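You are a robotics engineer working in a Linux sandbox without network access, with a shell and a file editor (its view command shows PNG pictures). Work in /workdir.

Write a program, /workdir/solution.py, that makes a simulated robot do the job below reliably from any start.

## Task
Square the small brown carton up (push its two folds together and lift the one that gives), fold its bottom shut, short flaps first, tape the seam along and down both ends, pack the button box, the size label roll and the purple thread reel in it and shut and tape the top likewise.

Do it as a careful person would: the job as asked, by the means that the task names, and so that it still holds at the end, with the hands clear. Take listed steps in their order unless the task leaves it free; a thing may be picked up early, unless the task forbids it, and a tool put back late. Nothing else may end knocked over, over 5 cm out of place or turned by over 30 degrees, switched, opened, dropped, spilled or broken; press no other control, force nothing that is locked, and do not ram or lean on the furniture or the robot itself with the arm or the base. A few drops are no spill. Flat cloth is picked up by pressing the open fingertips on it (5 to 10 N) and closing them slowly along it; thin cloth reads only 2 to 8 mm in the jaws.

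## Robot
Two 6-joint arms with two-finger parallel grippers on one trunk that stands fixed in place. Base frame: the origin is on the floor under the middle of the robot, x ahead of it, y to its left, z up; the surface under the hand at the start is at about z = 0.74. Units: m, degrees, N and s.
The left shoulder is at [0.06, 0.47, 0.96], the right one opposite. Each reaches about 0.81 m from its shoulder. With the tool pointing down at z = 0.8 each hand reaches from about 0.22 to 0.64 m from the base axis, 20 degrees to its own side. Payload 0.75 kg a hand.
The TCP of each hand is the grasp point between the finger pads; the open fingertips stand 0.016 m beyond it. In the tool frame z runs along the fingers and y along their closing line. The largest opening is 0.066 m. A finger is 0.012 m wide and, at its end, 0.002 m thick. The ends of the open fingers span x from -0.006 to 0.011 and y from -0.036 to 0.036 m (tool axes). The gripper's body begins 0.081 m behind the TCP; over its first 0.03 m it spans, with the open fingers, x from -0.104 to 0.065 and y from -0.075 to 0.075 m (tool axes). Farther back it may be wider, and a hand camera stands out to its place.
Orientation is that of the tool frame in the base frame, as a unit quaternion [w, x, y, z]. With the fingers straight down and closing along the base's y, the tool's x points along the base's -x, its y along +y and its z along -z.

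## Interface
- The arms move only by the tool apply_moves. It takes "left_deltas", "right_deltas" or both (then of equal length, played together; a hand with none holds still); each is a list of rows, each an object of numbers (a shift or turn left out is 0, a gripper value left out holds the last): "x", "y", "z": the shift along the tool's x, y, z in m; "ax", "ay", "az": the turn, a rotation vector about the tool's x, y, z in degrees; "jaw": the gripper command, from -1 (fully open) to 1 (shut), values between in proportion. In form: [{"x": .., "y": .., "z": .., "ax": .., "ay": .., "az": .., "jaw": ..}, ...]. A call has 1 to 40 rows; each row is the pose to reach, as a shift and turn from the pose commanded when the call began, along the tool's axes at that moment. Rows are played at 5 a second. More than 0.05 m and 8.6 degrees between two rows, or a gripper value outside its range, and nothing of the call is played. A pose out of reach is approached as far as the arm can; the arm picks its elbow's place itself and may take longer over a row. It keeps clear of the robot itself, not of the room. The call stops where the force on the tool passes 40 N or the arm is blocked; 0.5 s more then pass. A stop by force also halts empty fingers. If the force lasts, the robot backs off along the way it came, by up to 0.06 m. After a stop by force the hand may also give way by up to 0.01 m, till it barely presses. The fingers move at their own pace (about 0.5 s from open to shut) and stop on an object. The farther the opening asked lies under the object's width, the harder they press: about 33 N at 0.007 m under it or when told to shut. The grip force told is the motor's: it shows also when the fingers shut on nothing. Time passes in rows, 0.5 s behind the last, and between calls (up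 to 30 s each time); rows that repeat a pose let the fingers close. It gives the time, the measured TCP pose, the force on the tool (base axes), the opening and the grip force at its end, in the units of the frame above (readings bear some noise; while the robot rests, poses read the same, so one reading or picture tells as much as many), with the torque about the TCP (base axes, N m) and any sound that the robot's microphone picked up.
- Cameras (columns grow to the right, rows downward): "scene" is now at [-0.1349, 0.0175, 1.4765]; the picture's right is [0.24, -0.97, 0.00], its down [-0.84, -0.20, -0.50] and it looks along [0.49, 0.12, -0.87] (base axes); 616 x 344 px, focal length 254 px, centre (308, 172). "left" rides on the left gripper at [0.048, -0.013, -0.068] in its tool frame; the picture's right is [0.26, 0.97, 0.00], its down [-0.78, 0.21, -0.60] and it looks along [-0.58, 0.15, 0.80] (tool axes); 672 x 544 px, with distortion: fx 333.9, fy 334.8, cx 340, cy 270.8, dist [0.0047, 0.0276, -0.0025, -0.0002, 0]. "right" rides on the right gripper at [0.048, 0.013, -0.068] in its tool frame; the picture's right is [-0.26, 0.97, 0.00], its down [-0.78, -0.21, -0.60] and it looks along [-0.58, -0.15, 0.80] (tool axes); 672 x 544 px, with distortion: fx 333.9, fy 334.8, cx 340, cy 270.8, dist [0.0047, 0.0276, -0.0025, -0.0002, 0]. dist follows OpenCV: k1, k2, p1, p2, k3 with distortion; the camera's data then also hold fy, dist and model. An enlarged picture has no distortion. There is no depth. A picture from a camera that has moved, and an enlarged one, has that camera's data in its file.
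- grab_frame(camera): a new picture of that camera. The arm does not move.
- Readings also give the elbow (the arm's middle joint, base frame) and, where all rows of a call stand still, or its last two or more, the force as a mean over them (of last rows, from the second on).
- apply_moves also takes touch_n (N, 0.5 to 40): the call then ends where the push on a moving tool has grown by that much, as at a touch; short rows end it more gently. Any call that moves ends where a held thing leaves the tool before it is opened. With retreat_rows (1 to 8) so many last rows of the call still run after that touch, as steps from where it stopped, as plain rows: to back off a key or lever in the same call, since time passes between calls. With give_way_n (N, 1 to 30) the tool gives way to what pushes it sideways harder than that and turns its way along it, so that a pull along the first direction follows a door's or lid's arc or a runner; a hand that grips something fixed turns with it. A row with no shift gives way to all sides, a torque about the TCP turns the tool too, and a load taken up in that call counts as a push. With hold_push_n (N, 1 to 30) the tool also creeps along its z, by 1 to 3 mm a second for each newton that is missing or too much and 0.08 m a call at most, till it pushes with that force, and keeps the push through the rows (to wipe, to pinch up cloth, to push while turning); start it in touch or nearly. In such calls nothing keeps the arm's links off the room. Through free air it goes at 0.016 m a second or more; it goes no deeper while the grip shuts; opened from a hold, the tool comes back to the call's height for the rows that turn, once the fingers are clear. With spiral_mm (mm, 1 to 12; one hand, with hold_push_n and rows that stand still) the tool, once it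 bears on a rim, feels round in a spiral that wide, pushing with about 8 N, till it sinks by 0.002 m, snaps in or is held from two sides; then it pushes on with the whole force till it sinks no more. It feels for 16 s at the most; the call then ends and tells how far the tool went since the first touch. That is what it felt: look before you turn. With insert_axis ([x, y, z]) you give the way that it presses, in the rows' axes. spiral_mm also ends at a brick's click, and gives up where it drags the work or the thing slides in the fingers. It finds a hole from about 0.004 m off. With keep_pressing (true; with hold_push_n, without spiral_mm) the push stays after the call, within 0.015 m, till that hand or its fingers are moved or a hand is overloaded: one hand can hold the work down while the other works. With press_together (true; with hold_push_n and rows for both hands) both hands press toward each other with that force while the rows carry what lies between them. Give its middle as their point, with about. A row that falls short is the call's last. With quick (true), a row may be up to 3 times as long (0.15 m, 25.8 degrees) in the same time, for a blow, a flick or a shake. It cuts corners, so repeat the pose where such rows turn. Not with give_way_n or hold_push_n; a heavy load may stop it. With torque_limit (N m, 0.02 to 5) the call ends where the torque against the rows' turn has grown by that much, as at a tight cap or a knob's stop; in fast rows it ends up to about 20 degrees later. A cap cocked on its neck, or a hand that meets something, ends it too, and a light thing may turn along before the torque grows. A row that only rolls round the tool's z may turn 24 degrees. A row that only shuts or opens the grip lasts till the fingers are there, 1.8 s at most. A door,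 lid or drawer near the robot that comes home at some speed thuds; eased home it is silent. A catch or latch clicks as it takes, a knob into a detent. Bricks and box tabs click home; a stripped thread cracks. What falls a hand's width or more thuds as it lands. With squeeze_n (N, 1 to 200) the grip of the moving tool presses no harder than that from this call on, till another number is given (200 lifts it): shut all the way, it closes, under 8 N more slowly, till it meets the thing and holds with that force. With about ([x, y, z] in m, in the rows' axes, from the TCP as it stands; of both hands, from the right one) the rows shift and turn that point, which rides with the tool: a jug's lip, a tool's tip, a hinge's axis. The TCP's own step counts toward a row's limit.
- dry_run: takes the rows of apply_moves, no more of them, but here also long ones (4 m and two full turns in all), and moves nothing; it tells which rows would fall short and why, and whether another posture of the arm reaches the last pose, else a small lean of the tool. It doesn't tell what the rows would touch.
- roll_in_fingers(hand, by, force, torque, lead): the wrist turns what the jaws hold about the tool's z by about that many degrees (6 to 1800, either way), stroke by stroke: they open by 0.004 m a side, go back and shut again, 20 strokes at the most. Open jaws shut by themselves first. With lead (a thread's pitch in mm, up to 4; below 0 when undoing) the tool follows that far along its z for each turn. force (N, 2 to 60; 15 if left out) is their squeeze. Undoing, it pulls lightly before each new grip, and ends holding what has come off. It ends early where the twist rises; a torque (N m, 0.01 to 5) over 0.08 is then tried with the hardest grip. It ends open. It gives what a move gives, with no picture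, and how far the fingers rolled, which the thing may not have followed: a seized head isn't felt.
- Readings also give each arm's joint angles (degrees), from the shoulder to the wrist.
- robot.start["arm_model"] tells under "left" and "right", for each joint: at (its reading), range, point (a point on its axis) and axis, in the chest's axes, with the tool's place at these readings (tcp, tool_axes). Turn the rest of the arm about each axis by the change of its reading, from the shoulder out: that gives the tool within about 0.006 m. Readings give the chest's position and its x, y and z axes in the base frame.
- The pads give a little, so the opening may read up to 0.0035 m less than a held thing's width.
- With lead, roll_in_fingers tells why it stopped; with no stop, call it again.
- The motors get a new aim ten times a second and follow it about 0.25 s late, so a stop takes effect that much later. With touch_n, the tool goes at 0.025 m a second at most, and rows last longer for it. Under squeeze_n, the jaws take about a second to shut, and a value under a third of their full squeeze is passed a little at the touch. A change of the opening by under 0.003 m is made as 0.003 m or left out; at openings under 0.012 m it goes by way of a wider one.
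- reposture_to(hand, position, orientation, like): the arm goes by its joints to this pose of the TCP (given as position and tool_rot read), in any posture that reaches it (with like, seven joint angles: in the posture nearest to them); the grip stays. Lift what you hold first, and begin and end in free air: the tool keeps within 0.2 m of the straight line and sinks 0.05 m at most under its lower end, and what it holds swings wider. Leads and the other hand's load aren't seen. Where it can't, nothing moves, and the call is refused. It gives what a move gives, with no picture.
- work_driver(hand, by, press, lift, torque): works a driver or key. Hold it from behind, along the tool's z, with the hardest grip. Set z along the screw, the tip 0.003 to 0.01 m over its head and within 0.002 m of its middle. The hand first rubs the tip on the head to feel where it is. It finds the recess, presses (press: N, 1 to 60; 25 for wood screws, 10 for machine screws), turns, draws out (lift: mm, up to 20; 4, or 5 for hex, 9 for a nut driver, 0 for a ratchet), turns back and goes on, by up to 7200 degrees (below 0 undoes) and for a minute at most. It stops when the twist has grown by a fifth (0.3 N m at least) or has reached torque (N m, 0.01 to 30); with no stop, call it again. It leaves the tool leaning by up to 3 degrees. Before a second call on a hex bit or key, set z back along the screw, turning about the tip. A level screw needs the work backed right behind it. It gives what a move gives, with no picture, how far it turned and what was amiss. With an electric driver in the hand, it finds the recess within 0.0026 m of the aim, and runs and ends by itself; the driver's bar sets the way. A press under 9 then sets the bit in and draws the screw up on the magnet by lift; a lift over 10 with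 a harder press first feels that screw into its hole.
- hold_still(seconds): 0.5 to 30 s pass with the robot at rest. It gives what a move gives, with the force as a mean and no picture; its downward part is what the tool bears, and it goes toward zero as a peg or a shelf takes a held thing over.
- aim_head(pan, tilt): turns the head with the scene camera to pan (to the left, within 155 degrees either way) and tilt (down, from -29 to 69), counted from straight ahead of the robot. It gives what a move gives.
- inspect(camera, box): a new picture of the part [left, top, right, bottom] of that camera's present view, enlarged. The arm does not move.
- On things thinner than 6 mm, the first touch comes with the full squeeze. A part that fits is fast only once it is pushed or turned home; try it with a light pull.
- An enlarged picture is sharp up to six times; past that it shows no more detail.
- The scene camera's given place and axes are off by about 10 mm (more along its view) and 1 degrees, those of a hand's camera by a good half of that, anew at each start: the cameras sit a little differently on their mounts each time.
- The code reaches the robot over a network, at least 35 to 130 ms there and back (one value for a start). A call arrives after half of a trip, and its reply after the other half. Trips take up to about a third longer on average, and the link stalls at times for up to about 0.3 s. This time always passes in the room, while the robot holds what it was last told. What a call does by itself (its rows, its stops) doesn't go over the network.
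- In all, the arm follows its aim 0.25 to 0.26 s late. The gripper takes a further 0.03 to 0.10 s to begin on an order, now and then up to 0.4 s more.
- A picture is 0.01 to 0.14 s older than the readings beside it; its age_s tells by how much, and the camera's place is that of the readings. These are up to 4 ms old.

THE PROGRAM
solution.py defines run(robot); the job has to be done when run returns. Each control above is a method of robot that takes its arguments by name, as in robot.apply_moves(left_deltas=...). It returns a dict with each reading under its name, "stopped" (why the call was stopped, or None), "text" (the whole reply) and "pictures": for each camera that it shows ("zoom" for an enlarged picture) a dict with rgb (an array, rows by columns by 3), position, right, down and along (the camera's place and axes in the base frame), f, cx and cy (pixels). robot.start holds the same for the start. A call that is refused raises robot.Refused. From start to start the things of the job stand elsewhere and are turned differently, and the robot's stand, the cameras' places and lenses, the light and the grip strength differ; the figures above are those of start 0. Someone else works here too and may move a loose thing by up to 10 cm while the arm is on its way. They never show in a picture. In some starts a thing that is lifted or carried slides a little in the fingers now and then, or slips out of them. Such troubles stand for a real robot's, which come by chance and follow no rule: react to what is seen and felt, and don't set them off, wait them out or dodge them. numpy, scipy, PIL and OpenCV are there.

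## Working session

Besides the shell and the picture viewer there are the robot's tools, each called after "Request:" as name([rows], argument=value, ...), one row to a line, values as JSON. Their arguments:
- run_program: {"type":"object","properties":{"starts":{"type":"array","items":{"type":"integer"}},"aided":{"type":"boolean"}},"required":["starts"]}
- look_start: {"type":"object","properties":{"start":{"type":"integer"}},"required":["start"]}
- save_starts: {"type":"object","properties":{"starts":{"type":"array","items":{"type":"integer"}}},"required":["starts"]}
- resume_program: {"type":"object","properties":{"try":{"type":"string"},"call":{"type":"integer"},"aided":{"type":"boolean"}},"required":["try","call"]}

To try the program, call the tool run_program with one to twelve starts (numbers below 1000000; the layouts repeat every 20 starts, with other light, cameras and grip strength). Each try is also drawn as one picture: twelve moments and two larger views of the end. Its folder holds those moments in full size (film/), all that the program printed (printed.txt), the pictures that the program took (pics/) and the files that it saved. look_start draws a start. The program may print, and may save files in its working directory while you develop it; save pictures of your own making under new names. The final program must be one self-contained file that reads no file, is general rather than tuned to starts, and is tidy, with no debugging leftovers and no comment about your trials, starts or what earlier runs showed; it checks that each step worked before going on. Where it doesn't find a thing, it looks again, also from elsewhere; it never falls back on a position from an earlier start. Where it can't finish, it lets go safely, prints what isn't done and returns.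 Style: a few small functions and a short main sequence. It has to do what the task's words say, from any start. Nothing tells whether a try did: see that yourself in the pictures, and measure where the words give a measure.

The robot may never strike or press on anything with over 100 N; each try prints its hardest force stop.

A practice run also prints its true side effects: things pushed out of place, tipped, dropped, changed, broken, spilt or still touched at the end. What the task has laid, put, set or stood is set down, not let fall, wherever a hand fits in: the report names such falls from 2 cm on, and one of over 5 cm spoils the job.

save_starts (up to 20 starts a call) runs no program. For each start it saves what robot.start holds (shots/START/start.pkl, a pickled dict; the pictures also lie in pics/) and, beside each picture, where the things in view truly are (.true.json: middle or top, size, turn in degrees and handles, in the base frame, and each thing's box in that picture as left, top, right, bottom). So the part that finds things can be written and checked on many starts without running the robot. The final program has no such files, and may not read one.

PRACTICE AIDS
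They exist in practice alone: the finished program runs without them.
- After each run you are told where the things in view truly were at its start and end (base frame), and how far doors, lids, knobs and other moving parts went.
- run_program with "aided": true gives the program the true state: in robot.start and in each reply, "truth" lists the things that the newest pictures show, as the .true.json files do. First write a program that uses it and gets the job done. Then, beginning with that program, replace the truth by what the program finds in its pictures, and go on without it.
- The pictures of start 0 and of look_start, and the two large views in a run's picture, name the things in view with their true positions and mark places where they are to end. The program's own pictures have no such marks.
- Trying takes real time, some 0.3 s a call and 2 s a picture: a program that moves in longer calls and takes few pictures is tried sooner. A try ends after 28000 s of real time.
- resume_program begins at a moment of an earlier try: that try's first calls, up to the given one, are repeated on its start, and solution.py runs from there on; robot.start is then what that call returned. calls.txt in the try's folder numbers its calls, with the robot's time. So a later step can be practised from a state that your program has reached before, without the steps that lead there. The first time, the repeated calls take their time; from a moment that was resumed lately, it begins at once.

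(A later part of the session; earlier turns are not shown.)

```bash
cd /workdir && cat src/e_shut.py
```

```text
# ---------------------------------------------------------------- folding

def bending_path(hinge, inward, upright, lean, fold):
    """The hand first leans over with the pinched flap, then opens and presses it on with the outer fingertip."""
    axis = np.cross(Z, inward)
    # fold, lean, jaw and how far below the flap the hand aims
    keys = [(0, 0, 0, 0.002), (lean, lean, 0, 0.01), (lean + 4, lean, 0.008, 0.01), (lean + 17, lean - 6, 0.04, 0.009), (fold, 0, 0.04, 0.005)]
    stages = np.vstack([np.linspace(a, b, count + 1)[1:] for a, b, count in zip(keys, keys[1:], (11, 1, 4, 10))])
    return [(hinge + rot(axis, a) @ (0.043 * Z - 0.0015 * inward) - load * Z + rot(axis, b) @ inward * jaw / 2, rot(axis, b) @ upright, jaw)
            for a, b, jaw, load in stages]


def bend_flap(rig, hinge, inward, lean, fold):
    arm = rig.right
    upright = max((frame(-Z, k * inward) for k in (1, -1)), key=lambda R: arm.margin(bending_path(hinge, inward, R, 25, fold)))
    path = max((bending_path(hinge, inward, upright, lean - less, fold) for less in (0, 3, 6, 9)), key=lambda way: min(0, arm.margin(way)))
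    rig.travel({arm: (hinge + 0.1 * Z, upright, 0.045)})
    arm.move(hinge + 0.043 * Z, step=0.012)
    rig.settle(arm)
    arm.grip(SHUT, slowly=True)
    arm.follow(path, step=0.01, turn=6)


def fold_short_flap(rig, side):
    """Bends a short flap in and creases it against its wall, so that it stays down."""
    arm, box = rig.right, replace(see_box(rig), angle=90)
    hinge, inward = box.wall(side, 0)
    hinge = hinge + 0.015 * box.axes[1]
    bend_flap(rig, hinge, inward, 58, 115)
    arm.shift(0.06 * Z, step=0.008)
    astride = hinge + 0.012 * inward
    arm.move(astride + 0.045 * Z, jaw=OPEN)
    rig.settle(arm)
    arm.move(astride - 0.034 * Z, step=0.008)
    rig.settle(arm)
    arm.grip(0.03, slowly=True)
    rig.wait(30)
    arm.grip(0.05, slowly=True)
    arm.shift(0.07 * Z, step=0.004)
    rig.carton = box.with_flap('short_flaps', side, 90)
    rig.park(arm, clear=box.rim + FLAP + 0.03)


def fold_short_flaps(rig):
    for side in (-1, 1):
        fold_short_flap(rig, side)


def fold_long_flap(rig, arm):
    """Lays the shut fingers' underside on the edge of the long flap on the arm's side and leads that edge down."""
    box, load = see_box(rig, free_flaps=True), 0.028 if arm is rig.left else 0.015
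    (hinge, inward), first = box.wall(0, arm.side), box.long_flaps[arm is rig.left]

    def pose(fold, below):
        R = aim(box.yaw + 33 - 90 * arm.side, np.interp(fold, [35, 85], [10, 45]))
        return hinge + FLAP * (cos(fold) * Z + sin(fold) * inward) - R @ [0.0105, 0, -0.017] - below * Z, R, SHUT

    rig.travel({arm: pose(first, -0.04 - FLAP * (1 - cos(first)))})
    arm.move(*pose(first, -0.01), step=0.01)
    rig.settle(arm)
    arm.follow([pose(first + 2, 0.004), pose(first + 8, 0.6 * load)], step=0.004)
    snap()
    arm.follow([pose(fold, load) for fold in np.linspace(first + 16, 50, 6)], step=0.004)
    snap()
    arm.follow([pose(fold, load) for fold in np.linspace(55, 90, 6)], step=0.004)
    snap()
    rig.wait(20)
    arm.follow([pose(80, 0), pose(55, -0.01), pose(55, -0.05)], step=0.006)
    rig.carton = box.with_flap('long_flaps', arm.side, 55)
    rig.park(arm, clear=0)


def fold_long_flaps(rig):
    for arm in (rig.right, rig.left):
        fold_long_flap(rig, arm)
    if min(see_box(rig, free_flaps=True).long_flaps) < 38:
        raise Failed('the long flaps did not stay folded')


# ---------------------------------------------------------------- taping

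# the gun lies on its side: x from the handle toward the roller, z along the roller
GUN_GRIP = np.array([0.0583, 0, 0.0107]), frame(sin(40) * X - cos(40) * Z, -Y)
ROLLER = np.array([0.2345, -0.031, 0.029])
GUN_TAPE = [np.vstack([cylinder(0.0125, (0.005, 0.053), *ROLLER[:2]), cuboid((0.1717,), (0.053,), (0.005, 0.053))]),
            cylinder(0.0505, (0.005, 0.053), 0.128, 0.028)]
GUN_HULL = np.vstack([*GUN_TAPE, cuboid((-0.06,), (-0.011, 0.011), (0.011, 0.047))])


def in_hand(points, grip):
    """Points of the gun in the tool's frame."""
    return (points - grip[0]) @ grip[1]


def gun_pose(box, grip, along, above_rim, pitch, across=0.0):
    """The hand's pose that puts the gun's roller at a place on the seam's line, with the gun pitched down."""
    u, v = box.axes
    nose = cos(pitch) * u - sin(pitch) * Z
    R = np.column_stack([nose, np.cross(-v, nose), -v]) @ grip[1]
    return box.point(along, across, above_rim) - R @ in_hand(ROLLER, grip), R


def gun_aloft(rig):
    """The pose by way of which the gun is carried to the carton and back."""
    y = min(rig.gun.middle[1], rig.carton.middle[1] - 0.38)
    return gun_pose(Box(np.array([0.45, y, TABLE]), SEAM_YAW), GUN_GRIP, 0, 0.05, 65)


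def gun_lying(rig):
    """The hand's way from above down to the lying gun, rolled a little where the wrist would be at its limit."""
    p = rig.gun.point(*GUN_GRIP[0])
    ways = [[(p + up * Z, rot(Z, rig.gun.yaw) @ rot(X, roll) @ rot(Y, -raised) @ GUN_GRIP[1]) for up, raised in ((0.075, 10), (0.045, 4), (0, 0))]
            for roll in (0, 4, -4)]
    return max(ways, key=lambda way: min(0, rig.right.margin(way)))


def holds_gun(rig):
    return 0.016 < rig.right.reading('width') < 0.028


def see_grip(rig):
    """How the gun has come to sit in the hand, seen against the bare table beside the carton; None if it has slipped too far."""
    def grip(k):
        return GUN_GRIP[0] + k[0] * X, rot(Y, k[1]) @ GUN_GRIP[1]

    def solids(k):
        return [p + in_hand(points, grip(k)) @ R.T for points in GUN_TAPE]

    arm = rig.right
    arm.move(*gun_pose(rig.carton, GUN_GRIP, 0.12, 0.87 - rig.carton.rim, 85, across=-0.17))
    view, (p, R) = rig.look(arm.where(in_hand(ROLLER, GUN_GRIP)) + 0.03 * Z, 0.25), arm.measured()
    votes = view.votes(view.card | view.masks['red'])
    fits = [climb(lambda k: view.support(solids(k), votes), [0, turn], [0.004, 1.5]) for turn in (-3, -12, 6)]
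    slid, turned = best = max(fits, key=lambda k: view.support(solids(k), votes))
    log('    grip', best, view.share(solids(best)[:1], view.card))
    return grip(best) if abs(slid) < 0.02 and -18 < turned < 6 else None


def take_gun(rig):
    arm = rig.right
    for _ in range(4):
        locate(rig, rig.gun)
        above, near, lying = gun_lying(rig)
        rig.travel({arm: (*above, OPEN)})
        arm.move(*near, step=0.012)
        rig.settle(arm)
        if arm.move(*lying, step=0.005):
            arm.grip(SHUT, slowly=True)
        arm.follow([near, above], step=0.01)
        if not holds_gun(rig):
            rig.park(arm)
            continue
        arm.hull = np.vstack([HAND_HULL, in_hand(GUN_HULL, GUN_GRIP)])
        rig.travel({arm: gun_aloft(rig)})
        rig.grip = see_grip(rig)
        if rig.grip and holds_gun(rig):
            return
        put_gun_back(rig)
    raise Failed('the tape gun could not be picked up')


def put_gun_back(rig):
    arm, (above, near, lying) = rig.right, gun_lying(rig)
    arm.move(*gun_aloft(rig))
    rig.travel({arm: above})
    rig.settle(arm)
    arm.follow([near, lying], step=0.005)
    arm.grip(OPEN, slowly=True)
    arm.hull = HAND_HULL
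    arm.follow([near, above], step=0.015)
    rig.park(arm, clear=0)


def hold_down(rig, box, along, across, above, R, jaw):
    """Brings the left fingertips in from the side and presses them on the carton's top."""
    rig.travel({rig.left: (box.point(along, 0.11, 0.07), R, jaw)})
    rig.left.move(box.point(along, 0.075, above))
    rig.settle(rig.left, within=0.003)
    rig.left.move(box.point(along, across, above), step=0.012)
    rig.left.move(box.point(along, across, -0.022), step=0.004)


def let_up(rig, box, height):
    rig.left.move(at_height(rig.left.p, box.rim + height), step=0.005)
    rig.left.shift(0.09 * box.axes[1])
    rig.left.shift(0.04 * Z)


def tape_seam(rig):
    arm, box = rig.right, see_box(rig, free_flaps=True)
    roller = in_hand(ROLLER, rig.grip)

    def roll(*places, step=0.004):
        arm.follow([gun_pose(box, rig.grip, *place) for place in places], step=step, turn=2.5)

    def lag(along):
        return (arm.where(roller) - box.point(along)) @ box.axes[0]

    hold_down(rig, box, -0.05, 0, 0.07, aim(box.yaw - 47, 38), OPEN)
    box = rig.carton = replace(box, long_flaps=(90, 90))
    roll((0.135, 0.05, 90, -0.15), (0.135, 0.05, 97), (0.128, -0.06, 97), step=0.02)
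    rig.settle(arm, point=roller)
    roll((0.082, -0.06, 97, 0.008))
    roll((0.082, -0.008, 97, 0.008))
    roll((0.094, 0.014, 97), (0.075, 0.014, 97), (0.06, 0.003, 97))
    roll((-0.005, 0.003, 97))
    snap()
    let_up(rig, box, 0.03)
    roll((-0.02, 0.003, 80))
    hold_down(rig, box, 0.05, 0.01, 0.025, aim(box.yaw - 65, 26), SHUT)
    snap()
    roll((-0.085, 0.003, 85))
    edge = -0.093 - lag(-0.085)
    roll((edge, 0.003, 85))
    snap()
    roll((edge + 0.005, 0.008, 70), (edge + 0.008, 0.008, 44))
    roll((-0.135, 0.008, 44))
    roll((-0.13, -0.02, 44))
    roll((-0.083, -0.022, 44))
    roll((-0.083, -0.062, 44))
    snap()
    roll((-0.112, -0.062, 44), (-0.115, -0.072, 48), (-0.115, -0.072, 58), (-0.118, -0.072, 70))
    let_up(rig, box, 0.03)
    rig.park(rig.left, clear=0)
    roll((-0.14, -0.06, 70), (-0.14, 0.06, 65), step=0.012)


# ---------------------------------------------------------------- turning over

def turn_over(rig):
    """Takes the carton between the open jaws of both hands, by two opposite corners, and rolls it over."""
    box, arms = see_box(rig), (rig.left, rig.right)
    u, v = box.axes
    axis, half_diagonal = unit(u - v), (box.corner(1, -1) - box.corner(-1, 1)) / 2
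    turn = -86 - yaw_of(axis)

    def poses(middle, gap, turned=0.0, roll=0.0):
        M, pitch = rot(Z, turned) @ rot(axis, roll), 37 * cos(roll)
        return {arm: (middle + arm.side * M @ ((0.033 - 0.006 * abs(sin(pitch))) * axis - half_diagonal - gap * unit(half_diagonal)),
                      M @ aim(yaw_of(arm.side * axis), pitch) @ rot(Z, 180), OPEN) for arm in arms}

    def go(stages, **options):
        return rig.move({arm: [poses(*stage)[arm] for stage in stages] for arm in arms}, **options)

    start, aloft = at_height(box.middle, WALL_MIDDLE - 0.018), np.array([0.42, -0.12, 0.95])
    end = at_height(box.middle, RIM_ON_BOTTOM - HEIGHT / 2 + 0.018)
    rig.travel(poses(start + 0.14 * Z, 0.04))
    go([(start, 0.04)], step=0.015)
    rig.settle(*arms)
    go([(start, -0.014)], step=0.004)
    go([(start + 0.09 * Z, -0.014), (aloft, -0.014, turn)], step=0.01)
    go([(aloft, -0.014, turn, roll) for roll in np.linspace(0, 180, 38)])
    go([(end + 0.09 * Z, -0.014, turn, 180), (end - 0.004 * Z, -0.014, turn, 180)], step=0.006)
    go([(end, 0.045, turn, 180)], step=0.005)
    rig.carton = Box(box.middle, box.yaw + turn - 90, 180 - box.angle, RIM_ON_BOTTOM)
    rig.park(*arms)
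```

```bash
cd /workdir && cat src/b_see.py src/c_cal.py
```

```text
# ---------------------------------------------------------------- seeing

CARD_COLOUR = np.array([180.0, 143.0, 98.0])


class View:
    """A picture with its camera put right and its colours balanced on the carton's brown."""

    def __init__(self, picture, camera_error, colour_gain):
        self.picture = picture
        self.f, self.middle = picture['f'], np.array([picture['cx'], picture['cy']]) - 0.5
        self.place(camera_error)
        self.rgb = cv2.GaussianBlur(np.asarray(picture['rgb'], np.float32), (0, 0), 1.0) * np.float32(colour_gain)
        self.hue, self.sat, self.val = cv2.split(cv2.cvtColor(self.rgb / 255, cv2.COLOR_RGB2HSV))
        self.tape = self.colour(15, 36, 0.62) & (self.val > 0.25)
        self.card = self.colour(18, 42, 0.33) & (self.val > 0.12)
        self.white = (self.sat < 0.3) & (self.val > 0.5) & (self.rgb[..., 0] > 0.95 * self.rgb[..., 2])
        amber = self.colour(34, 62, 0.4) & (self.val > 0.4)
        self.masks = {'tape': self.tape, 'white': self.white, 'amber': amber, 'red': self.colour(-20, 13, 0.5),
                      'pale': self.white | self.colour(34, 70, 0.2), 'blue': self.colour(200, 240, 0.4),
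                      'purple': self.colour(255, 325, 0.3)}
        self.robot = ~self.card & (self.sat < 0.45) & ((self.val < 0.28) | (self.val < 0.42) & (self.sat < 0.12))

    def place(self, camera_error):
        self.origin = np.array(self.picture['position']) + camera_error[:3]
        self.axes = Rotation.from_rotvec(camera_error[3:]).apply([self.picture[k] for k in ('right', 'down', 'along')])

    def colour(self, low_hue, high_hue, least_saturation):
        return ((self.hue - low_hue) % 360 < high_hue - low_hue) & (self.sat > least_saturation)

    def project(self, points):
        local = (points - self.origin) @ self.axes.T
        return self.middle + self.f * local[..., :2] / local[..., 2:]

    def ground(self, pixels, z):
        """The points at a height that these pixels show."""
        rays = (np.asarray(pixels) - self.middle) / self.f @ self.axes[:2] + self.axes[2]
        return self.origin + rays * (z - self.origin[2]) / rays[..., 2:]

    def outline(self, solids):
        """The mask of the pixels that some convex solids, given by their corners, cover."""
        mask = np.zeros(self.val.shape, np.uint8)
        for corners in solids:
            cv2.fillConvexPoly(mask, cv2.convexHull((16 * self.project(corners)).astype(np.int32)), 1, cv2.LINE_8, 4)
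        return mask

    def votes(self, mask):
        """1 for a pixel of the mask, 0 where the robot may hide it, else -1."""
        return np.where(mask, 1, np.where(self.robot, 0, -1)).astype(np.float32)

    def support(self, solids, votes):
        mask = self.outline(solids)
        return cv2.mean(votes, mask)[0] * cv2.countNonZero(mask)

    def share(self, solids, mask):
        """The part of the solids' outline that the mask fills, of all that the robot does not hide."""
        shown = (self.outline(solids) > 0) & (mask | ~self.robot)
        return float((mask & shown).sum() / max(1, shown.sum()))

    def blobs(self, mask, least_area, z):
        """The patches of a mask that are no smaller than an area in m2, as points at a height, the largest first."""
        count, labels, stats, _ = cv2.connectedComponentsWithStats(cv2.medianBlur(mask.astype(np.uint8), 3))
        areas = stats[:, cv2.CC_STAT_AREA] * ((self.origin[2] - z) / self.axes[2, 2] / self.f) ** 2
        return [self.ground(np.argwhere(labels == k)[:, ::-1], z) for k in np.argsort(-areas) if k and areas[k] > least_area]


def climb(score, start, steps, rounds=5):
    """The parameters of the nearest peak of a score, by a pattern search with shrinking steps."""
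    x, steps = np.array(start, float), np.array(steps, float)
    best = score(x)
    for _ in range(rounds):
        for _ in range(25):
            before = x
            for change in (*np.diag(steps), *np.diag(-steps), None):
                trial = 2 * x - before if change is None else x + change
                value = score(trial)
                if value > best:
                    x, best = trial, value
            if x is before:
                break
        steps /= 2
    return x


def slide(score, start, steps):
    """Like climb, for a score whose peak is a slanting ridge."""
    x = np.zeros(len(start))
    for size in (1, 0.5, -0.3):
        simplex = x + size * np.vstack([0 * x, np.eye(len(x))])
        x = minimize(lambda k: -score(start + k * steps), x, method='Nelder-Mead',
                     options={'initial_simplex': simplex, 'xatol': 0.03, 'fatol': np.inf}).x
    return start + x * steps


def placed(solids, x, y, yaw=0.0):
    turn = rot(Z, yaw).T
    return [corners @ turn + [x, y, TABLE] for corners in solids]


def long_axis(points):
    """The yaw of the longer side of the least rectangle round some points."""
    _, (a, b), angle = cv2.minAreaRect(np.float32(points[:, :2] * 1000))
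    return angle if a > b else angle + 90

# the carton, hinge to hinge
LENGTH, WIDTH, HEIGHT, FLAP, BOARD = 0.19, 0.129, 0.096, 0.066, 0.0035
EDGE = HEIGHT / 2 + FLAP
RIM_ON_FLAPS, RIM_ON_BOTTOM = TABLE + FLAP + HEIGHT, TABLE + BOARD + HEIGHT


def lying_carton(opening=2.0, tilt=0.0):
    """The carton's boards as it lies: x from its left fold, opened by an angle and tilted about that fold."""
    front, side = (size * np.array([cos(a), 0, sin(a)]) for size, a in ((LENGTH, tilt), (WIDTH, tilt + opening)))
    solids = []
    for start, along, upper in ((0 * X, front, -1), (front, side, -1), (0 * X, side, 1), (side, front, 1)):
        axes = np.array([unit(along), Y, upper * np.cross(unit(along), Y)])
        reach = EDGE if along is front else EDGE - 0.004
        for inset, half in ((0, HEIGHT / 2), (0.003, reach)):
            solids.append(start + BOARD * Z + cuboid((inset, norm(along) - inset), (-half, half), (0, BOARD)) @ axes)
    return solids


@dataclass
class Flat:
    """The lying carton: the middle of its left fold, the yaw toward its right fold, and how far it is opened and tilted."""
    fold: np.ndarray
    yaw: float
    opening: float = 2.0
    tilt: float = 0.0

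    @property
    def axes(self):
        return heading(self.yaw), heading(self.yaw + 90)

    def point(self, along, across=0.0, up=0.0):
        return self.fold + rot(Z, self.yaw) @ [along, across, up]

    def solids(self):
        return placed(lying_carton(self.opening, self.tilt), *self.fold[:2], self.yaw)


def fit_flat(view, guess, lifted=False):
    def model(k):
        return Flat(at_height(k, TABLE), *k[2:])

    votes = view.votes(view.card & ~view.tape)
    start, steps = [*guess.fold[:2], guess.yaw, guess.opening, guess.tilt], [0.008, 0.008, 2, 4, 2]
    size = 5 if lifted else 3
    return model(climb(lambda k: view.support(model(k).solids(), votes), start[:size], steps[:size]))


def find_flat(view):
    """The flat carton in a picture, or None."""
    for points in view.blobs(view.card & ~view.tape, 0.02, TABLE + 0.008):
        yaw = wrap(long_axis(points) + 90, 180) - 90
        flat = fit_flat(view, Flat(points.mean(0) - (LENGTH + WIDTH) / 2 * heading(yaw), yaw))
        if view.share(flat.solids(), view.card) > 0.9:
            return flat
    return None


@dataclass
class Box:
    """The standing carton: its middle on the table, the yaw of its seam, the angle between its walls,
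    the height of its rim, and how far its upper flaps are folded in (the right or near one first)."""
    middle: np.ndarray
    yaw: float
    angle: float = 90.0
    rim: float = RIM_ON_FLAPS
    long_flaps: tuple = (0.0, 0.0)
    short_flaps: tuple = (0.0, 0.0)

    @property
    def axes(self):
        return heading(self.yaw), heading(self.yaw + 90)

    def point(self, along, across=0.0, above_rim=0.0):
        return at_height(self.middle, self.rim) + rot(Z, self.yaw) @ [along, across, above_rim]

    def with_flap(self, kind, side, fold):
        return replace(self, **{kind: tuple(fold if k == side else old for k, old in zip((-1, 1), getattr(self, kind)))})

    def corner(self, along, across):
        """The outer top corner on the side that two signs give."""
        return self.point(along * LENGTH / 2, across * BOARD) + across * WIDTH / 2 * heading(self.yaw + self.angle) \
            + along * BOARD / 2 * heading(self.yaw + self.angle - 90)

    def wall(self, along, across):
        """The middle of the flap hinge on the side that one sign gives, and the direction into the carton there."""
        if along:
            return self.point(along * LENGTH / 2, 0, -0.004), -along * heading(self.yaw + self.angle - 90)
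        return self.point(0, across * BOARD / 2) + across * WIDTH / 2 * heading(self.yaw + self.angle), -across * self.axes[1]

    def solids(self):
        corners = [self.corner(*signs) for signs in product((-1, 1), repeat=2)]
        solids = [np.array(corners + [at_height(c, TABLE) for c in corners])]
        for side, long, short in zip((-1, 1), self.long_flaps, self.short_flaps):
            for ends, inward, fold, drop in (([self.corner(k, side) for k in (-1, 1)], self.yaw + 90, long, 0),
                                             ([self.corner(side, k) for k in (-1, 1)], self.yaw + self.angle - 90, short, 0.004)):
                hinge = np.array(ends) + 0.004 * unit(ends[1] - ends[0]) * [[1], [-1]] - drop * Z
                solids.append(np.vstack([hinge, hinge + FLAP * (cos(fold) * Z - sin(fold) * side * heading(inward))]))
        return solids


def fit_box(view, guess, free_flaps=False):
    def model(k):
        flaps = {'long_flaps': tuple(k[4:])} if free_flaps else {}
        return replace(guess, middle=at_height(k, TABLE), yaw=k[2], angle=k[3], **flaps)

    votes = view.votes(view.card) - view.white
    start, steps = [*guess.middle[:2], guess.yaw, guess.angle, *guess.long_flaps], [0.012, 0.012, 5, 5, 10, 10]
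    size = 6 if free_flaps else 4
    return model(slide(lambda k: view.support(model(k).solids(), votes), start[:size], steps[:size]))


FINGERS = np.vstack([cuboid((-0.004, 0.004), (-0.001, 0.001), (0,)), cuboid((-0.021, 0.021), (-0.014, 0.014), (-0.04,))])


def find_fingertip(view, p, R, within):
    """The pixel of the shut fingertips that are expected at a pose, or None."""
    scale = view.f / ((p - view.origin) @ view.axes[2])
    size, pad = int(0.022 * scale), int(within * scale)
    expected = view.project(p)
    x, y = np.round(expected).astype(int)
    if not (size <= x < view.val.shape[1] - size and size <= y < view.val.shape[0] - size):
        return None
    wedge = view.outline([p + FINGERS @ R.T])[y - size:y + size + 1, x - size:x + size + 1] > 0
    disc = np.hypot(*np.mgrid[-size:size + 1, -size:size + 1]) <= size
    template = np.float32(disc * np.where(wedge, 1, -1) / disc.sum())
    dark = np.pad(np.float32(2 * np.clip((0.42 - view.val) / 0.16, 0, 1) * (view.sat < 0.45) - 1), pad)
    match = cv2.matchTemplate(dark[y - size:y + size + 2 * pad + 1, x - size:x + size + 2 * pad + 1], template, cv2.TM_CCORR)
    _, best, _, place = cv2.minMaxLoc(match)
    return expected + place - pad if best > 0.75 else None



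@dataclass
class Thing:
    """A loose thing: its parts, each with its colour and the colour that it covers, and where it was last seen."""
    name: str
    height: float
    width: float
    parts: list
    middle: np.ndarray = None
    yaw: float = 0.0

    def point(self, along=0.0, across=0.0, up=0.0):
        return self.middle + rot(Z, self.yaw) @ [along, across, up]


def reel():
    return Thing('the thread reel', 0.058, 0.044, [(cylinder(0.0205, (0.004, 0.056)), 'purple', None),
                                                   (cylinder(0.022, (0.055, 0.058)), 'pale', 'purple')])


def label_roll():
    return Thing('the label roll', 0.03, 0.05, [(cylinder(0.0115, (0.03,)), 'amber', 'white'),
                                                (cylinder(0.025, (0, 0.03)), 'white', None)])


def button_box():
    return Thing('the button box', 0.032, 0.048, [(cuboid((-0.0375, 0.0375), (-0.024, 0.024), (0, 0.032)), 'blue', None),
                                                  (cuboid((-0.031, 0.031), (-0.018, 0.018), (0.032,)), 'white', 'blue')])


def tape_gun():
    return Thing('the tape gun', 0.047, 0.022, [(cuboid((-0.06, 0.067), (-0.009, 0.009), (0.013, 0.045)), 'red', None),
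                                                (cylinder(0.0505, (0.004, 0.054), 0.128, 0.0275), 'tape', None),
                                                (cylinder(0.036, (0.053,), 0.128, 0.0275), 'red', 'tape')])


def find_thing(view, thing):
    """Notes where a picture shows the thing best; tells whether it shows it at all."""
    def score(k):
        return sum(view.support(placed([solid], *k), vote) for (solid, _, _), vote in zip(thing.parts, votes))

    def agreement(k):
        masks = [view.outline(placed([solid], *k)) > 0 for solid, _, _ in thing.parts]
        covered = sum((mask for mask, part in zip(masks, thing.parts) if part[2]), 0 * masks[0]) > 0
        shown = [mask if under else mask & ~covered for mask, (_, _, under) in zip(masks, thing.parts)]
        return min((mask & view.masks[part[1]]).sum() / max(1, mask.sum()) for mask, part in zip(shown, thing.parts))

    votes = [view.votes(view.masks[colour]) - (view.votes(view.masks[under]) if under else 0) for _, colour, under in thing.parts]
    first, colour, _ = thing.parts[0]
    fits = [climb(score, [*points.mean(0)[:2], wrap(long_axis(points), 180)], [0.005, 0.005, 4])
            for points in view.blobs(view.masks[colour], 1.2e-4, TABLE + first[:, 2].mean())[:12]]
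    best = max(fits, key=agreement, default=None)
    if best is None or agreement(best) < 0.45:
        return False
    thing.middle, thing.yaw = at_height(best, TABLE), best[2]
    return True


def leaflet_front(view):
    """The x of the foot of the leaflet that stands behind the work."""
    for points in view.blobs(view.white, 0.01, TABLE)[:1]:
        bands = np.round(points[:, 1] / 0.02)
        return float(np.percentile([points[bands == k, 0].min() for k in np.unique(bands)], 25))
    return None

# ---------------------------------------------------------------- calibration

# fingertip position, yaw and pitch of the left hand, then of the right one
CALIBRATION_POSES = [((0.35, 0.08, 0.89), -90, 12, (0.33, -0.31, 0.89), 90, 12),
                     ((0.39, -0.03, 0.89), -90, 25, (0.37, -0.32, 0.88), 62, 25),
                     ((0.33, -0.05, 0.84), -90, 45, (0.43, -0.18, 0.84), 90, 40),
                     ((0.40, 0.00, 0.84), -120, 55, (0.30, -0.15, 0.83), 120, 55),
                     ((0.42, 0.07, 0.85), -120, 60, (0.39, -0.14, 0.83), 145, 55),
                     ((0.27, 0.07, 0.90), -120, 55, (0.37, -0.31, 0.90), 150, 70),
                     ((0.27, 0.06, 0.94), -150, 12, (0.26, -0.24, 0.97), 150, 55)]
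CAMERA_SPREAD = [0.013, 0.01, 0.013, 0.018, 0.018, 0.018]
JOINT_SPREAD = [1.5, 0.8, 1.0, 4.0, 1.5]
PANS = (-15, -35, 10)


def survey(rig):
    """Parks the arms, balances the colours and finds the flat carton, turning the head if need be."""
    rig.park(rig.left, rig.right)
    for pan in PANS:
        view = rig.overview(pan)
        for points in view.blobs(view.colour(20, 44, 0.28) & (view.val > 0.3), 0.03, TABLE)[:3]:
            columns, rows = np.round(view.project(points)).astype(int).T
            rig.colour_gain = CARD_COLOUR / np.median(view.rgb[rows, columns], axis=0)
            rig.carton = find_flat(View(view.picture, rig.camera_error, rig.colour_gain))
            if rig.carton:
                return
        rig.colour_gain = np.ones(3)
    raise Failed('the carton was not found')


def fold_pixels(view, flat):
    """The pixels of the flat carton's two folds; their true distance tells how far off the camera is."""
    solids, votes = lying_carton(), view.votes(view.card & ~view.tape)
    x, y, yaw, stretch, _ = climb(lambda k: view.support(placed([s * [k[3], k[4], 1] for s in solids], *k[:3]), votes),
                                  [*flat.fold[:2], flat.yaw, 1, 1], [0.004, 0.004, 1, 0.012, 0.012])
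    return view.project(np.array([x, y, TABLE + 0.007]) + np.outer([0, stretch * (LENGTH + WIDTH)], heading(yaw)))


def fit_calibration(rig, shots, within, ruler):
    """Fits the camera's error and the joint offsets to the fingertips that lie near where they are expected."""
    def apply(k):
        rig.camera_error, rig.left.offsets[:5], rig.right.offsets[:5] = k[:6], k[6:11], k[11:]
        for view in [ruler[0]] + [shot[0] for shot in shots]:
            view.place(rig.camera_error)

    def misses(k):
        apply(k * spread)
        tips = [(view.project(arm.forward(q + arm.error(q))[0]) - pixel) / view.f / 0.0015 for view, arm, q, pixel in seen]
        length = norm(np.diff(ruler[0].ground(ruler[1], TABLE + 0.007), axis=0))
        return np.concatenate([*tips, [(length - LENGTH - WIDTH) / 0.0015]])

    def softened(k):
        miss = misses(k)
        return np.concatenate([np.sign(miss) * np.sqrt(4 * np.log1p(miss ** 2 / 4)), k])

    spread = np.array(CAMERA_SPREAD + 2 * JOINT_SPREAD)
    seen = [(view, arm, q, find_fingertip(view, *arm.forward(q + arm.error(q)), within)) for view, arm, q in shots]
    seen = [shot for shot in seen if shot[3] is not None]
    rough = least_squares(lambda k: np.concatenate([misses(k) / 3, k]), np.zeros(16), loss='soft_l1').x
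    miss = misses(least_squares(softened, rough).x)[:-1].reshape(-1, 2)
    return [arm for (_, arm, _, _), m in zip(seen, miss) if norm(m) < 3]


def calibrate(rig):
    """Shows the fingertips to the camera in several postures, so that hands and pictures agree."""
    view = rig.look(rig.carton.point(0.16), 0.28)
    ruler, shots = (view, fold_pixels(view, fit_flat(view, rig.carton))), []
    for nudge in (0 * Y, 0.03 * X - 0.04 * Y):
        for poses in CALIBRATION_POSES:
            goals = {arm: (nudge + p, aim(yaw, pitch), SHUT) for arm, (p, yaw, pitch) in ((rig.left, poses[:3]), (rig.right, poses[3:]))}
            rig.travel(goals)
            view = rig.look((rig.left.p + rig.right.p) / 2, norm(rig.left.p - rig.right.p) / 2 + 0.12)
            shots += [(view, arm, arm.read_joints()) for arm in goals]
        rig.park(rig.left, rig.right, clear=0)
        fit_calibration(rig, shots, 0.06, ruler)
        agreed = fit_calibration(rig, shots, 0.012, ruler)
        if min(agreed.count(rig.left), agreed.count(rig.right)) >= 5:
            return
    raise Failed('the camera does not show the fingertips')



def locate(rig, thing):
    """Finds a thing where it was last seen, or else anywhere on the table, turning the head if need be."""
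    if thing.middle is not None and find_thing(rig.look(thing.middle, 0.3), thing):
        return
    for pan in PANS:
        if find_thing(rig.overview(pan), thing):
            find_thing(rig.look(thing.middle, 0.3), thing)
            rig.turn_head(PANS[0])
            return
    raise Failed(f'{thing.name} was not found')


def see_flat(rig):
    """The flat carton as it lies now."""
    flat = find_flat(rig.look(rig.carton.point(0.16), 0.3)) or find_flat(rig.overview(PANS[0]))
    if not flat:
        raise Failed('the carton was lost from sight')
    rig.carton = flat
    return flat


def see_lifted(rig, flat):
    """The lying carton, which may be opened or tilted."""
    view = rig.look(flat.point(0.16, 0, 0.05), 0.3)
    votes = view.votes(view.card & ~view.tape)
    fits = [fit_flat(view, replace(flat, opening=opening, tilt=tilt), lifted=True) for opening, tilt in ((48, 0), (22, 0), (2, 15))]
    return max(fits, key=lambda fit: view.support(fit.solids(), votes))


def see_box(rig, free_flaps=False):
    """The standing carton as it is now; it is sought farther round if it is not where it was."""
    for reach, half_width in ((0.03, 0.36), (0.12, 0.5)):
        old, view = rig.carton, rig.look(rig.carton.point(0, 0, -0.03), half_width)
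        votes, shifts = view.votes(view.card) - view.white, np.arange(-reach, reach + 0.01, 0.03)

        def support(box):
            return view.support(box.solids(), votes)

        guesses = [max((replace(old, middle=old.middle + [x, y, 0], yaw=old.yaw + turn) for x, y in product(shifts, shifts)), key=support)
                   for turn in (0, -15, 15, -35, 35)]
        box = max((fit_box(view, guess, free_flaps) for guess in guesses), key=support)
        if view.share(box.solids(), view.card) > 0.87:
            rig.carton = box
            return box
    raise Failed('the carton was lost from sight')


def find_everything(rig):
    view = rig.overview(PANS[0])
    rig.back = leaflet_front(view) or see_flat(rig).fold[0] + 0.15
    rig.gun, rig.goods = tape_gun(), [button_box(), reel(), label_roll()]
    for thing in [rig.gun] + rig.goods:
        find_thing(view, thing)
        locate(rig, thing)
```

```bash
cd /workdir && cat src/d_square.py; cat dev/zdbg.py dev/x2.py dev/x5.py build.sh trs.sh
```

```text
# ---------------------------------------------------------------- squaring up

SEAM_YAW = -33
WALL_MIDDLE = RIM_ON_FLAPS - HEIGHT / 2


def pin(flat, height):
    """The left hand's pose just short of the ledge by which the lower board sticks out."""
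    v = flat.axes[1]
    return flat.point(0.108, -EDGE - 0.008, height), rot(v, -28) @ frame(sin(27) * v - cos(27) * Z, v)


def flat_place(rig, flat):
    """The nearest place where the flat carton lies clear of the deck and the gun and in both hands' reach."""
    y = np.clip(flat.fold[1], max(-0.075, rig.gun.middle[1] + 0.473), 0.16)
    least_x = 0.41 - rig.left.deck_room(*pin(Flat(np.array([0.41, y, TABLE]), -90), 0.01))
    return Flat(np.array([np.clip(flat.point(0.16)[0], least_x + 0.004, 0.48), y, TABLE]), -90)


def drag_into_reach(rig):
    """Drags the flat carton under pressed fingertips to where both hands can get at it."""
    for _ in range(5):
        flat = see_flat(rig)
        goal = flat_place(rig, flat)
        if norm(goal.fold - flat.fold) < 0.015 and abs(goal.yaw - flat.yaw) < 5 and rig.left.deck_room(*pin(flat, 0.01)) > 0:
            return
        ways = [(arm, [(f.point(along, 0, 0.025), aim(f.yaw + 90, 90)) for f in (flat, goal)])
                for along in (0.155, 0.2, 0.11) for arm in (rig.right, rig.left)]
        arm, ((start, R), (end, turned)) = max(ways, key=lambda way: min(8, way[0].margin(way[1])))
        rig.travel({arm: (start + 0.055 * Z, R, OPEN)})
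        arm.move(start)
        rig.settle(arm)
        pressed = arm.feel() - 0.012
        arm.follow([(at_height(start, pressed),), (at_height(end, pressed), turned)], step=0.005, turn=1.5)
        arm.shift((end - arm.where()) * [1, 1, 0], step=0.003)
        arm.shift(0.04 * Z, step=0.005)
        rig.park(arm)
    raise Failed('the carton could not be brought into reach')


def lifter(flat, lower_tip, pitch, jaw=OPEN):
    """The right hand with its lower fingertip at a point, set to lift the carton's right fold."""
    (u, v), slant = flat.axes, np.interp(flat.fold[1], [-0.02, 0.11], [30, 10])
    R = rot(v, -pitch) @ frame(sin(slant) * v - cos(slant) * u, Z)
    return lower_tip + jaw / 2 * R[:, 1], R, jaw


def lifter_arc(flat, angles):
    """The right hand's way round the crease between the two lower walls."""
    radii, pitches = np.interp(angles, [0, 60], [0.115, 0.106]), np.interp(angles, [15, 40], [38, 30])
    return [lifter(flat, flat.point(LENGTH + r * cos(a), -0.07, r * sin(a)), pitch) for a, r, pitch in zip(angles, radii, pitches)]


def lift_fold(rig, flat, pin_height):
    """The left hand pins the lower board by the ledge that sticks out; the right pushes its fold in and up."""
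    left, right, (u, v) = rig.left, rig.right, flat.axes
    (ledge, R), beside = pin(flat, 0.02), lifter(flat, flat.point(LENGTH + WIDTH + 0.008, -0.07, 0.02), 38)
    ready = {left: (ledge, R, SHUT), right: beside}
    rig.travel({arm: (p + 0.1 * Z + 0.02 * v, R, jaw) for arm, (p, R, jaw) in ready.items()})
    rig.move({arm: [pose] for arm, pose in ready.items()}, step=0.02)
    rig.settle(left, right)
    floor = replace(flat, fold=flat.fold + (right.feel() - beside[0][2] + 0.02) * Z)
    ledge = at_height(ledge, left.feel() + pin_height)
    left.move(ledge + 0.016 * Z - 0.003 * v, R, step=0.005)
    left.creep([ledge + ahead * v + up * Z for ahead, up in ((-0.002, 0.009), (0, 0.004), (0.003, 0.001), (0.006, 0), (0.01, 0), (0.014, -0.001))])
    left.follow([(left.p + 0.004 * v - 0.008 * Z,), (left.p + 0.008 * v - 0.024 * Z,)], step=0.002)
    right.follow(lifter_arc(floor, [0]), step=0.004)
    rig.move({right: lifter_arc(floor, np.linspace(2, 48, 24)), left: [(left.p + k * v,) for k in np.linspace(0, 0.012, 24)]})
    opened = see_lifted(rig, flat).opening > 35
    right.follow(lifter_arc(floor, np.linspace(48, 12 * opened, 14)))
    right.shift(0.05 * u + 0.015 * Z, step=0.01)
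    left.follow([(left.p + 0.024 * Z - 0.016 * v,), (left.p + 0.04 * Z - 0.03 * v,), (left.p + 0.13 * Z - 0.03 * v,)], step=0.006)
    rig.park(left, right)
    return opened


def stand_up(rig, flat):
    """Pinches the right fold and stands the carton on its top flaps, its far end first so that it comes to stand level."""
    arm, (u, v) = rig.right, flat.axes
    diagonal = norm(LENGTH * X + WIDTH * heading(flat.opening))
    stages = [(diagonal + 0.02, 4, OPEN)] + [(diagonal - 0.028, a, OPEN) for a in np.linspace(4, 26, 10)]
    stages += [(diagonal - 0.028, 26, jaw) for jaw in np.linspace(0.06, 0, 10)]
    path = [lifter(flat, flat.point(r * cos(a), 0, r * sin(a)), 41 - a / 2, jaw) for r, a, jaw in stages]
    rig.travel({arm: (path[0][0] + 0.08 * Z, *path[0][1:])})
    arm.move(path[0][0], step=0.015)
    rig.settle(arm, within=0.003)
    arm.follow(path, step=0.01)
    fold = np.array([min(0.45, rig.back - 0.145), min(flat.fold[1] - 0.02, max(rig.gun.middle[1] + 0.37, -0.04)), TABLE])
    if arm.reading('width') > 0.003:
        p, R, _ = lifter(flat, fold + 0.288 * u + 0.19 * Z, 0, SHUT)
        arm.move(p, R, step=0.015, turn=4)
        arm.move(R=rot(v, -5) @ rot(u, -90) @ R)
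        arm.move(at_height(p, WALL_MIDDLE - 0.012), step=0.004)
    held = arm.reading('width') > 0.003
    arm.follow([(None, None, jaw) for jaw in np.arange(0.004, 0.036, 0.0032).repeat(2)] + [(None, None, OPEN)])
    arm.shift(0.06 * u + 0.01 * Z, step=0.01)
    rig.park(arm)
    if held:
        rig.carton = Box(fold + 0.157 * u, flat.yaw - 7, angle=13)
    return held


def open_and_stand(rig):
    for pin_height in (0.007, 0.0055, 0.009, 0.007, 0.0045):
        drag_into_reach(rig)
        if lift_fold(rig, rig.carton, pin_height) and stand_up(rig, see_lifted(rig, rig.carton)):
            return
    raise Failed('the carton would not open')


def overbend(rig, box, angle):
    """Pushes the two folds together, with the flanks of the shut fingers, till the walls stand at an angle."""
    arms, folds = (rig.left, rig.right), [at_height(box.corner(k, k), WALL_MIDDLE) for k in (-1, 1)]
    line = unit(folds[1] - folds[0])
    flanks = {arm: np.array([0, -0.012 * arm.side, -0.025]) for arm in arms}

    def push(by, share=0.5, **options):
        rig.move({rig.left: [(rig.left.p + share * by * line,)], rig.right: [(rig.right.p - (1 - share) * by * line,)]}, **options)

    def excess():
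        diagonal = norm(LENGTH * X + WIDTH * heading(angle)) + BOARD
        return norm(rig.left.where(flanks[rig.left]) - rig.right.where(flanks[rig.right])) - diagonal

    turns = {rig.left: aim(yaw_of(line) + 52, 25), rig.right: aim(yaw_of(line) + 138, 30)}
    rig.travel({arm: (fold - turns[arm] @ flanks[arm] - 0.025 * arm.side * line + 0.13 * Z, turns[arm], SHUT)
                for arm, fold in zip(arms, folds)})
    rig.move({arm: [(arm.p - 0.13 * Z,)] for arm in arms}, step=0.02)
    rig.settle(*arms)
    push(0.05, step=0.004)
    push(excess(), share=0.15, step=0.004)
    for _ in range(3):
        push(np.clip(excess(), 0, 0.02), step=0.002)
    rig.wait(30)
    rig.carton = Box(at_height(sum(arm.where(flanks[arm]) for arm in arms) / 2, TABLE), yaw_of(line) - 37)
    push(-0.14, step=0.004)
    rig.park(*arms, clear=1.0)


def square_up(rig):
    angle = 128
    for _ in range(4):
        box = see_box(rig)
        if box.angle > 86:
            return
        overbend(rig, box, angle)
        angle += 3
    raise Failed('the carton would not stay square')


def carrying_paths(box, middle, turn):
    """The ways in which a hand that pinches one of the upright flaps can shift and turn the carton."""
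    stages = [replace(box, middle=box.middle + k * (middle - box.middle), yaw=box.yaw + k * turn) for k in np.linspace(0, 1, 9)]
    upright = [(0, 1), (0, -1)] + [(1, 0), (-1, 0)] * (not any(box.short_flaps))
    for side, flip, lean in product(upright, (1, -1), (0, -25, 25)):
        walls = [stage.wall(*side) for stage in stages]
        yield [(hinge + 0.03 * Z, rot(inward, lean) @ frame(-Z, flip * inward)) for hinge, inward in walls]


def work_spot(rig):
    """Where the carton is folded and taped: in the left hand's reach, off the leaflet, and beside the goods if may be."""
    x = np.clip(rig.back - 0.21, 0.375, 0.41)
    beside_goods = min([thing.middle[1] - 0.17 for thing in rig.goods], default=0)
    return np.array([x, np.clip(beside_goods, 0.7 * x - 0.418, -0.11), TABLE])


def set_in_place(rig):
    """Turns the carton, by an upright flap, so that its seam runs as the tape gun needs it."""
    arm, spot = rig.right, work_spot(rig)
    for _ in range(4):
        box = see_box(rig)
        turn = wrap(SEAM_YAW - box.yaw, 180)
        if norm(spot - box.middle) < 0.015 and abs(turn) < 5:
            rig.carton = replace(box, yaw=SEAM_YAW - turn)
            return
        turns = [turn] + [turn - 180 * np.sign(turn)] * int(abs(turn) > 70)
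        turn, path = max(((t, path) for t in turns for path in carrying_paths(box, spot, t)),
                         key=lambda way: min(arm.margin(way[1]), 25) + 40 * -way[1][0][1][2, 2])
        (p, R), end = path[0], path[-1][0]
        rig.travel({arm: (p + 0.08 * Z, R, 0.05)})
        arm.move(p, step=0.012)
        rig.settle(arm)
        arm.grip(SHUT, slowly=True)
        arm.follow([(p + 0.005 * Z, R) for p, R in path] + [(end,)], step=0.015, turn=4)
        arm.grip(0.045, slowly=True)
        arm.shift(0.07 * Z, step=0.015)
        rig.carton = replace(box, middle=spot, yaw=box.yaw + turn)
        rig.park(arm)
    raise Failed('the carton could not be turned')

# ================= debug layer
import builtins, pickle, base64, zlib, os, traceback, time
np.set_printoptions(suppress=True, linewidth=200, precision=3)
_log = open('log.txt', 'w'); _rd = open('reads.pkl', 'wb'); _T = {}; G = [None]
def log(*a): builtins.print(*a, file=_log, flush=True)
def mm(v): return '(' + ' '.join('%d' % round(1000 * x) for x in v) + ')'
_call = Rig.call
def _logged(self, name, **kw):
    try: r = _call(self, name, **kw)
    except self.robot.Refused as e:
        log('  REFUSED', name, str(e)[:200]); raise
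    self.n = getattr(self, 'n', 0) + 1
    new = {t['name'].replace('small brown carton', 'c').strip(): t for t in (r.get('truth') or [])}; _T.update(new)
    pickle.dump((self.n, dict({k: v for k, v in r.items() if k not in ('pictures', 'arm_model')}, sent=(self.left.sent, self.right.sent)), dict(_T), name, self.camera_error, self.colour_gain, self.left.offsets.copy(), self.right.offsets.copy()), _rd); _rd.flush()
    if r.get('heard'): log('  #%d heard' % self.n, r['heard'])
    if r.get('stopped') and 'touch_n' not in kw: log('  #%d STOP' % self.n, str(r['stopped'])[:120])
    if 'out of reach' in r.get('text', ''): log('  #%d SHORT' % self.n, [l for l in r['text'].split('\n') if 'out of reach' in l][0][:200])
    return r
Rig.call = _logged
def show(tag, *arms):
    rig = G[0]; s = '#%d %s' % (rig.n, tag)
    for a in arms:
        s += ' |%s %s e%s F%s w%.1f' % (a.name[0].upper(), mm(a.where()), mm(a.where() - a.p), mm(np.array(a.reading('ft_force')) / 1000), 1000 * a.reading('width'))
    log(s)
def tr():
    c = _T.get('c')
    if not c: return
    s = 'true %s yaw %s tilt %s z %s;' % (mm(c['centre']), c['yaw'], c['tilt'], c['foot_top_z'])
    s += ' '.join('%s=%s' % (''.join(w[0] if w not in ('back', 'bottom') else w[:2] for w in k.split()[1:]), v['now']) for k, v in sorted(_T.items()) if 'now' in v and k.startswith('c ') and abs(v['now']) > 0.5)
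    log('    ', s)
def true_box():
    c = np.array(_T['c']['centre']); b = np.array(_T['c back wall']['centre'])
    return (c + b) / 2, _T['c']['yaw'], _T['c left wall']['now']
def snap(point=None, half=0.28):
    rig = G[0]; c = rig.carton
    rig.look(point if point is not None else (c.point(0.16, 0, 0.04) if isinstance(c, Flat) else c.point(0)), half); tr()
def checkpoint(rig, k):
    d = {key: v for key, v in vars(rig).items() if key not in ('robot', 'last', 'left', 'right')}
    d['scene'] = dict(rig.scene, rgb=np.zeros((344, 616, 3), np.uint8))
    def plain(v):
        if isinstance(v, list): return [plain(x) for x in v]
        return ('@', type(v).__name__, {a: plain(b) for a, b in vars(v).items()}) if hasattr(v, '__dataclass_fields__') else v
    arms = [{key: v for key, v in vars(a).items() if key != 'rig'} for a in (rig.left, rig.right)]
    blob = base64.b64encode(zlib.compress(pickle.dumps(({key: plain(v) for key, v in d.items()}, arms, dict(_T))))).decode()
    with open('ck.txt', 'a') as f: f.write('%s %d %s\n' % (k, rig.n, blob))
def begin(robot):
    robot.start.setdefault('pictures', {}).setdefault('scene', None)
    rig = G[0] = Rig(robot); rig.n = 0
    if 'RESUME' not in globals(): return rig, 0
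    d, arms, T = pickle.loads(zlib.decompress(base64.b64decode(RESUME[1]))); _T.update(T)
    def rich(v):
        if isinstance(v, list): return [rich(x) for x in v]
        if isinstance(v, tuple) and len(v) == 3 and isinstance(v[0], str) and v[0] == '@':
            o = object.__new__(globals()[v[1]]); vars(o).update({a: rich(b) for a, b in v[2].items()}); return o
        return v
    vars(rig).update({k: rich(v) for k, v in d.items()})
    for a, s in zip((rig.left, rig.right), arms): vars(a).update(s)
    return rig, RESUME[0]
def run_steps(robot, steps):
    rig, first = begin(robot)
    try:
        for k, step in enumerate(steps):
            if k < first: continue
            checkpoint(rig, k); log('== %d %s #%d t=%.0f' % (k, step.__name__, rig.n, rig.last['clock']))
            step(rig); tr()
        checkpoint(rig, len(steps)); log('== end #%d t=%.0f' % (rig.n, rig.last['clock']))
    except Exception:
        log(traceback.format_exc()[-900:]); tr()
    rig.wait(0.5)
def watch(name, after):
    f = globals()[name]
    def g(*a, **k):
        r = f(*a, **k); after(r, *a, **k); return r
    g.__name__ = name; globals()[name] = g
def _flat(r, *a, **k):
    if 'c' in _T: log('    flat', mm(r.point(0.095)[:2]), 'yaw %.1f' % r.yaw, 'err', mm((r.point(0.095) - _T['c']['centre'])[:2]), '%.1f' % (r.yaw - _T['c']['yaw']))
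watch('see_flat', _flat)
watch('fit_calibration', lambda r, rig, *a: log('    cal', r.count(rig.left), r.count(rig.right), mm(rig.camera_error[:3]), np.degrees(rig.camera_error[3:]).round(1), 'L', rig.left.offsets.round(1), 'R', rig.right.offsets.round(1)) if a[1] < 0.02 else 0)
_N = {'the thread reel': 'purple thread reel', 'the label roll': 'size label roll', 'the button box': 'button box', 'the tape gun': 'red tape gun'}
def _thing(r, rig, th):
    t = _T.get(_N[th.name])
    log('    %s %s %.0f' % (th.name, mm(th.middle[:2]), th.yaw), 'err ' + mm((th.middle - (t['handles'][0] if 'handles' in t else t['centre']))[:2]) if t else '')
watch('locate', _thing)
import sys
_tf = open('trace.txt', 'w')
def truth_line():
    c = _T.get('c')
    if not c: return ''
    s = '%s y%.0f t%.0f z%s ' % (mm(c['centre']), c['yaw'], c['tilt'], mm(c['foot_top_z']))
    return s + ' '.join('%s=%.0f' % (''.join(w[0] if w not in ('back', 'bottom') else w[:2] for w in k.split()[1:]), v['now']) for k, v in sorted(_T.items()) if 'now' in v and k.startswith('c ') and abs(v['now']) > 2 and 'back wall' not in k and 'right wall' not in k)
_call2 = Rig.call
def _traced(self, name, **kw):
    r = _call2(self, name, **kw)
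    f = sys._getframe(1); names = []
    while f and f.f_code.co_name != 'run_steps':
        if f.f_code.co_name not in ('g', '<lambda>', '<genexpr>', '<listcomp>', 'move', 'follow', 'shift'): names.append('%s%d' % (f.f_code.co_name[:9], f.f_lineno) if len(names) else f.f_code.co_name[:9] + str(f.f_lineno))
        f = f.f_back
    s = '#%d t%.0f %s' % (self.n, self.last['clock'], '<'.join(names[:2]))
    for a in (self.left, self.right):
        if a.name + '_deltas' in kw: s += ' |%s %s e%s F%s w%.0f' % (a.name[0].upper(), mm(a.where()), mm(a.where() - a.p), mm(np.array(a.reading('ft_force')) / 1000), 1000 * a.reading('width'))
    g = [t for t in (r.get('truth') or []) if t['name'] == 'red tape gun']
    if g and len(self.right.hull) > 30 and 'right_deltas' in kw and 'c back wall' in _T and g[0]['centre'][2] > 0.85:
        g = g[0]; m, yaw, _ = true_box(); m[2] = _T['c']['foot_top_z'][1]; grip = getattr(self, 'grip', GUN_GRIP)
        if isinstance(self.carton, Box): m[2] = self.carton.rim
        loc = lambda P: mm((P - m) @ rot(Z, wrap(yaw + 33, 180) - 33)); Gm = self.right.measured()[1] @ grip[1].T
        h = np.array(g['handles'][0]); e = unit(np.array(g['centre']) - h); w = unit(Gm[:, 2] - e * (e @ Gm[:, 2])); A = cos(10.9) * e - sin(10.9) * np.cross(w, e)
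        s += ' ROLLER est%s true%s' % (loc(self.right.where(in_hand(ROLLER, grip))), loc(h + 0.2345 * A - 0.031 * np.cross(w, A)))
    t = truth_line()
    if t != getattr(_traced, 'old', ''): s += ' || ' + t; _traced.old = t
    if r.get('heard'): s += ' HEARD ' + str(r['heard'])
    if r.get('stopped'): s += ' STOP ' + ('touch' if 'touch_n' in kw else str(r['stopped'])[:90])
    builtins.print(s, file=_tf, flush=True)
    return r
Rig.call = _traced
def _box(r, *a, **k):
    if 'c back wall' in _T:
        c, yaw, ang = true_box()
        log('    box #%d' % G[0].n, mm(r.middle[:2]), 'yaw %.1f angle %.1f flaps %s' % (r.yaw, r.angle, np.round(r.long_flaps)), 'err', mm((r.middle - c)[:2]), '%.1f' % wrap(r.yaw - yaw, 180), 'true angle', ang)
watch('see_box', _box)
watch('see_lifted', lambda r, *a: (log('    opened %.0f tilt %.0f' % (r.opening, r.tilt), truth_line()), _flat(r)))
TEST = [survey, calibrate, find_everything, open_and_stand, square_up, set_in_place, fold_short_flaps, set_in_place, fold_long_flaps, take_gun, tape_seam, put_gun_back]
def run(robot): run_steps(robot, TEST)
def weak_take_gun(rig):
    rig.right.move(squeeze_n=21); take_gun(rig)
def look(rig): snap(half=0.2)
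TEST = [None] * 9 + [weak_take_gun, tape_seam, put_gun_back, look]
def run(robot): run_steps(robot, TEST)
#!/bin/bash
# ./build.sh dev/xN.py [run:step]  -> solution.py with the debug layer;  ./build.sh -> final
cd /workdir; cat src/*.py > solution.py
[ -z "$1" ] && exit
cat dev/zdbg.py $1 >> solution.py
if [ -n "$2" ]; then d=$(ls -d runs/${2%%:*}* | head -1); l=$(grep "^${2##*:} " $d/ck.txt | tail -1); set -- $l; echo "RESUME = ($1, '$3')" >> solution.py; echo "resume $(basename $d) call $2"; fi
#!/bin/bash
# short trace: first last [run] [width]
/workdir/tr.sh $1 $2 "$3" 400 | grep -v "park\|look\|travel\|settle" | sed 's/<[a-z_]*[0-9]* / /; s/ t90 z(80[56] 902)//; s/ lbof=[0-9]* lw/ lw/; s/ rbof=[0-9]*//' | cut -c1-${4:-230}
```

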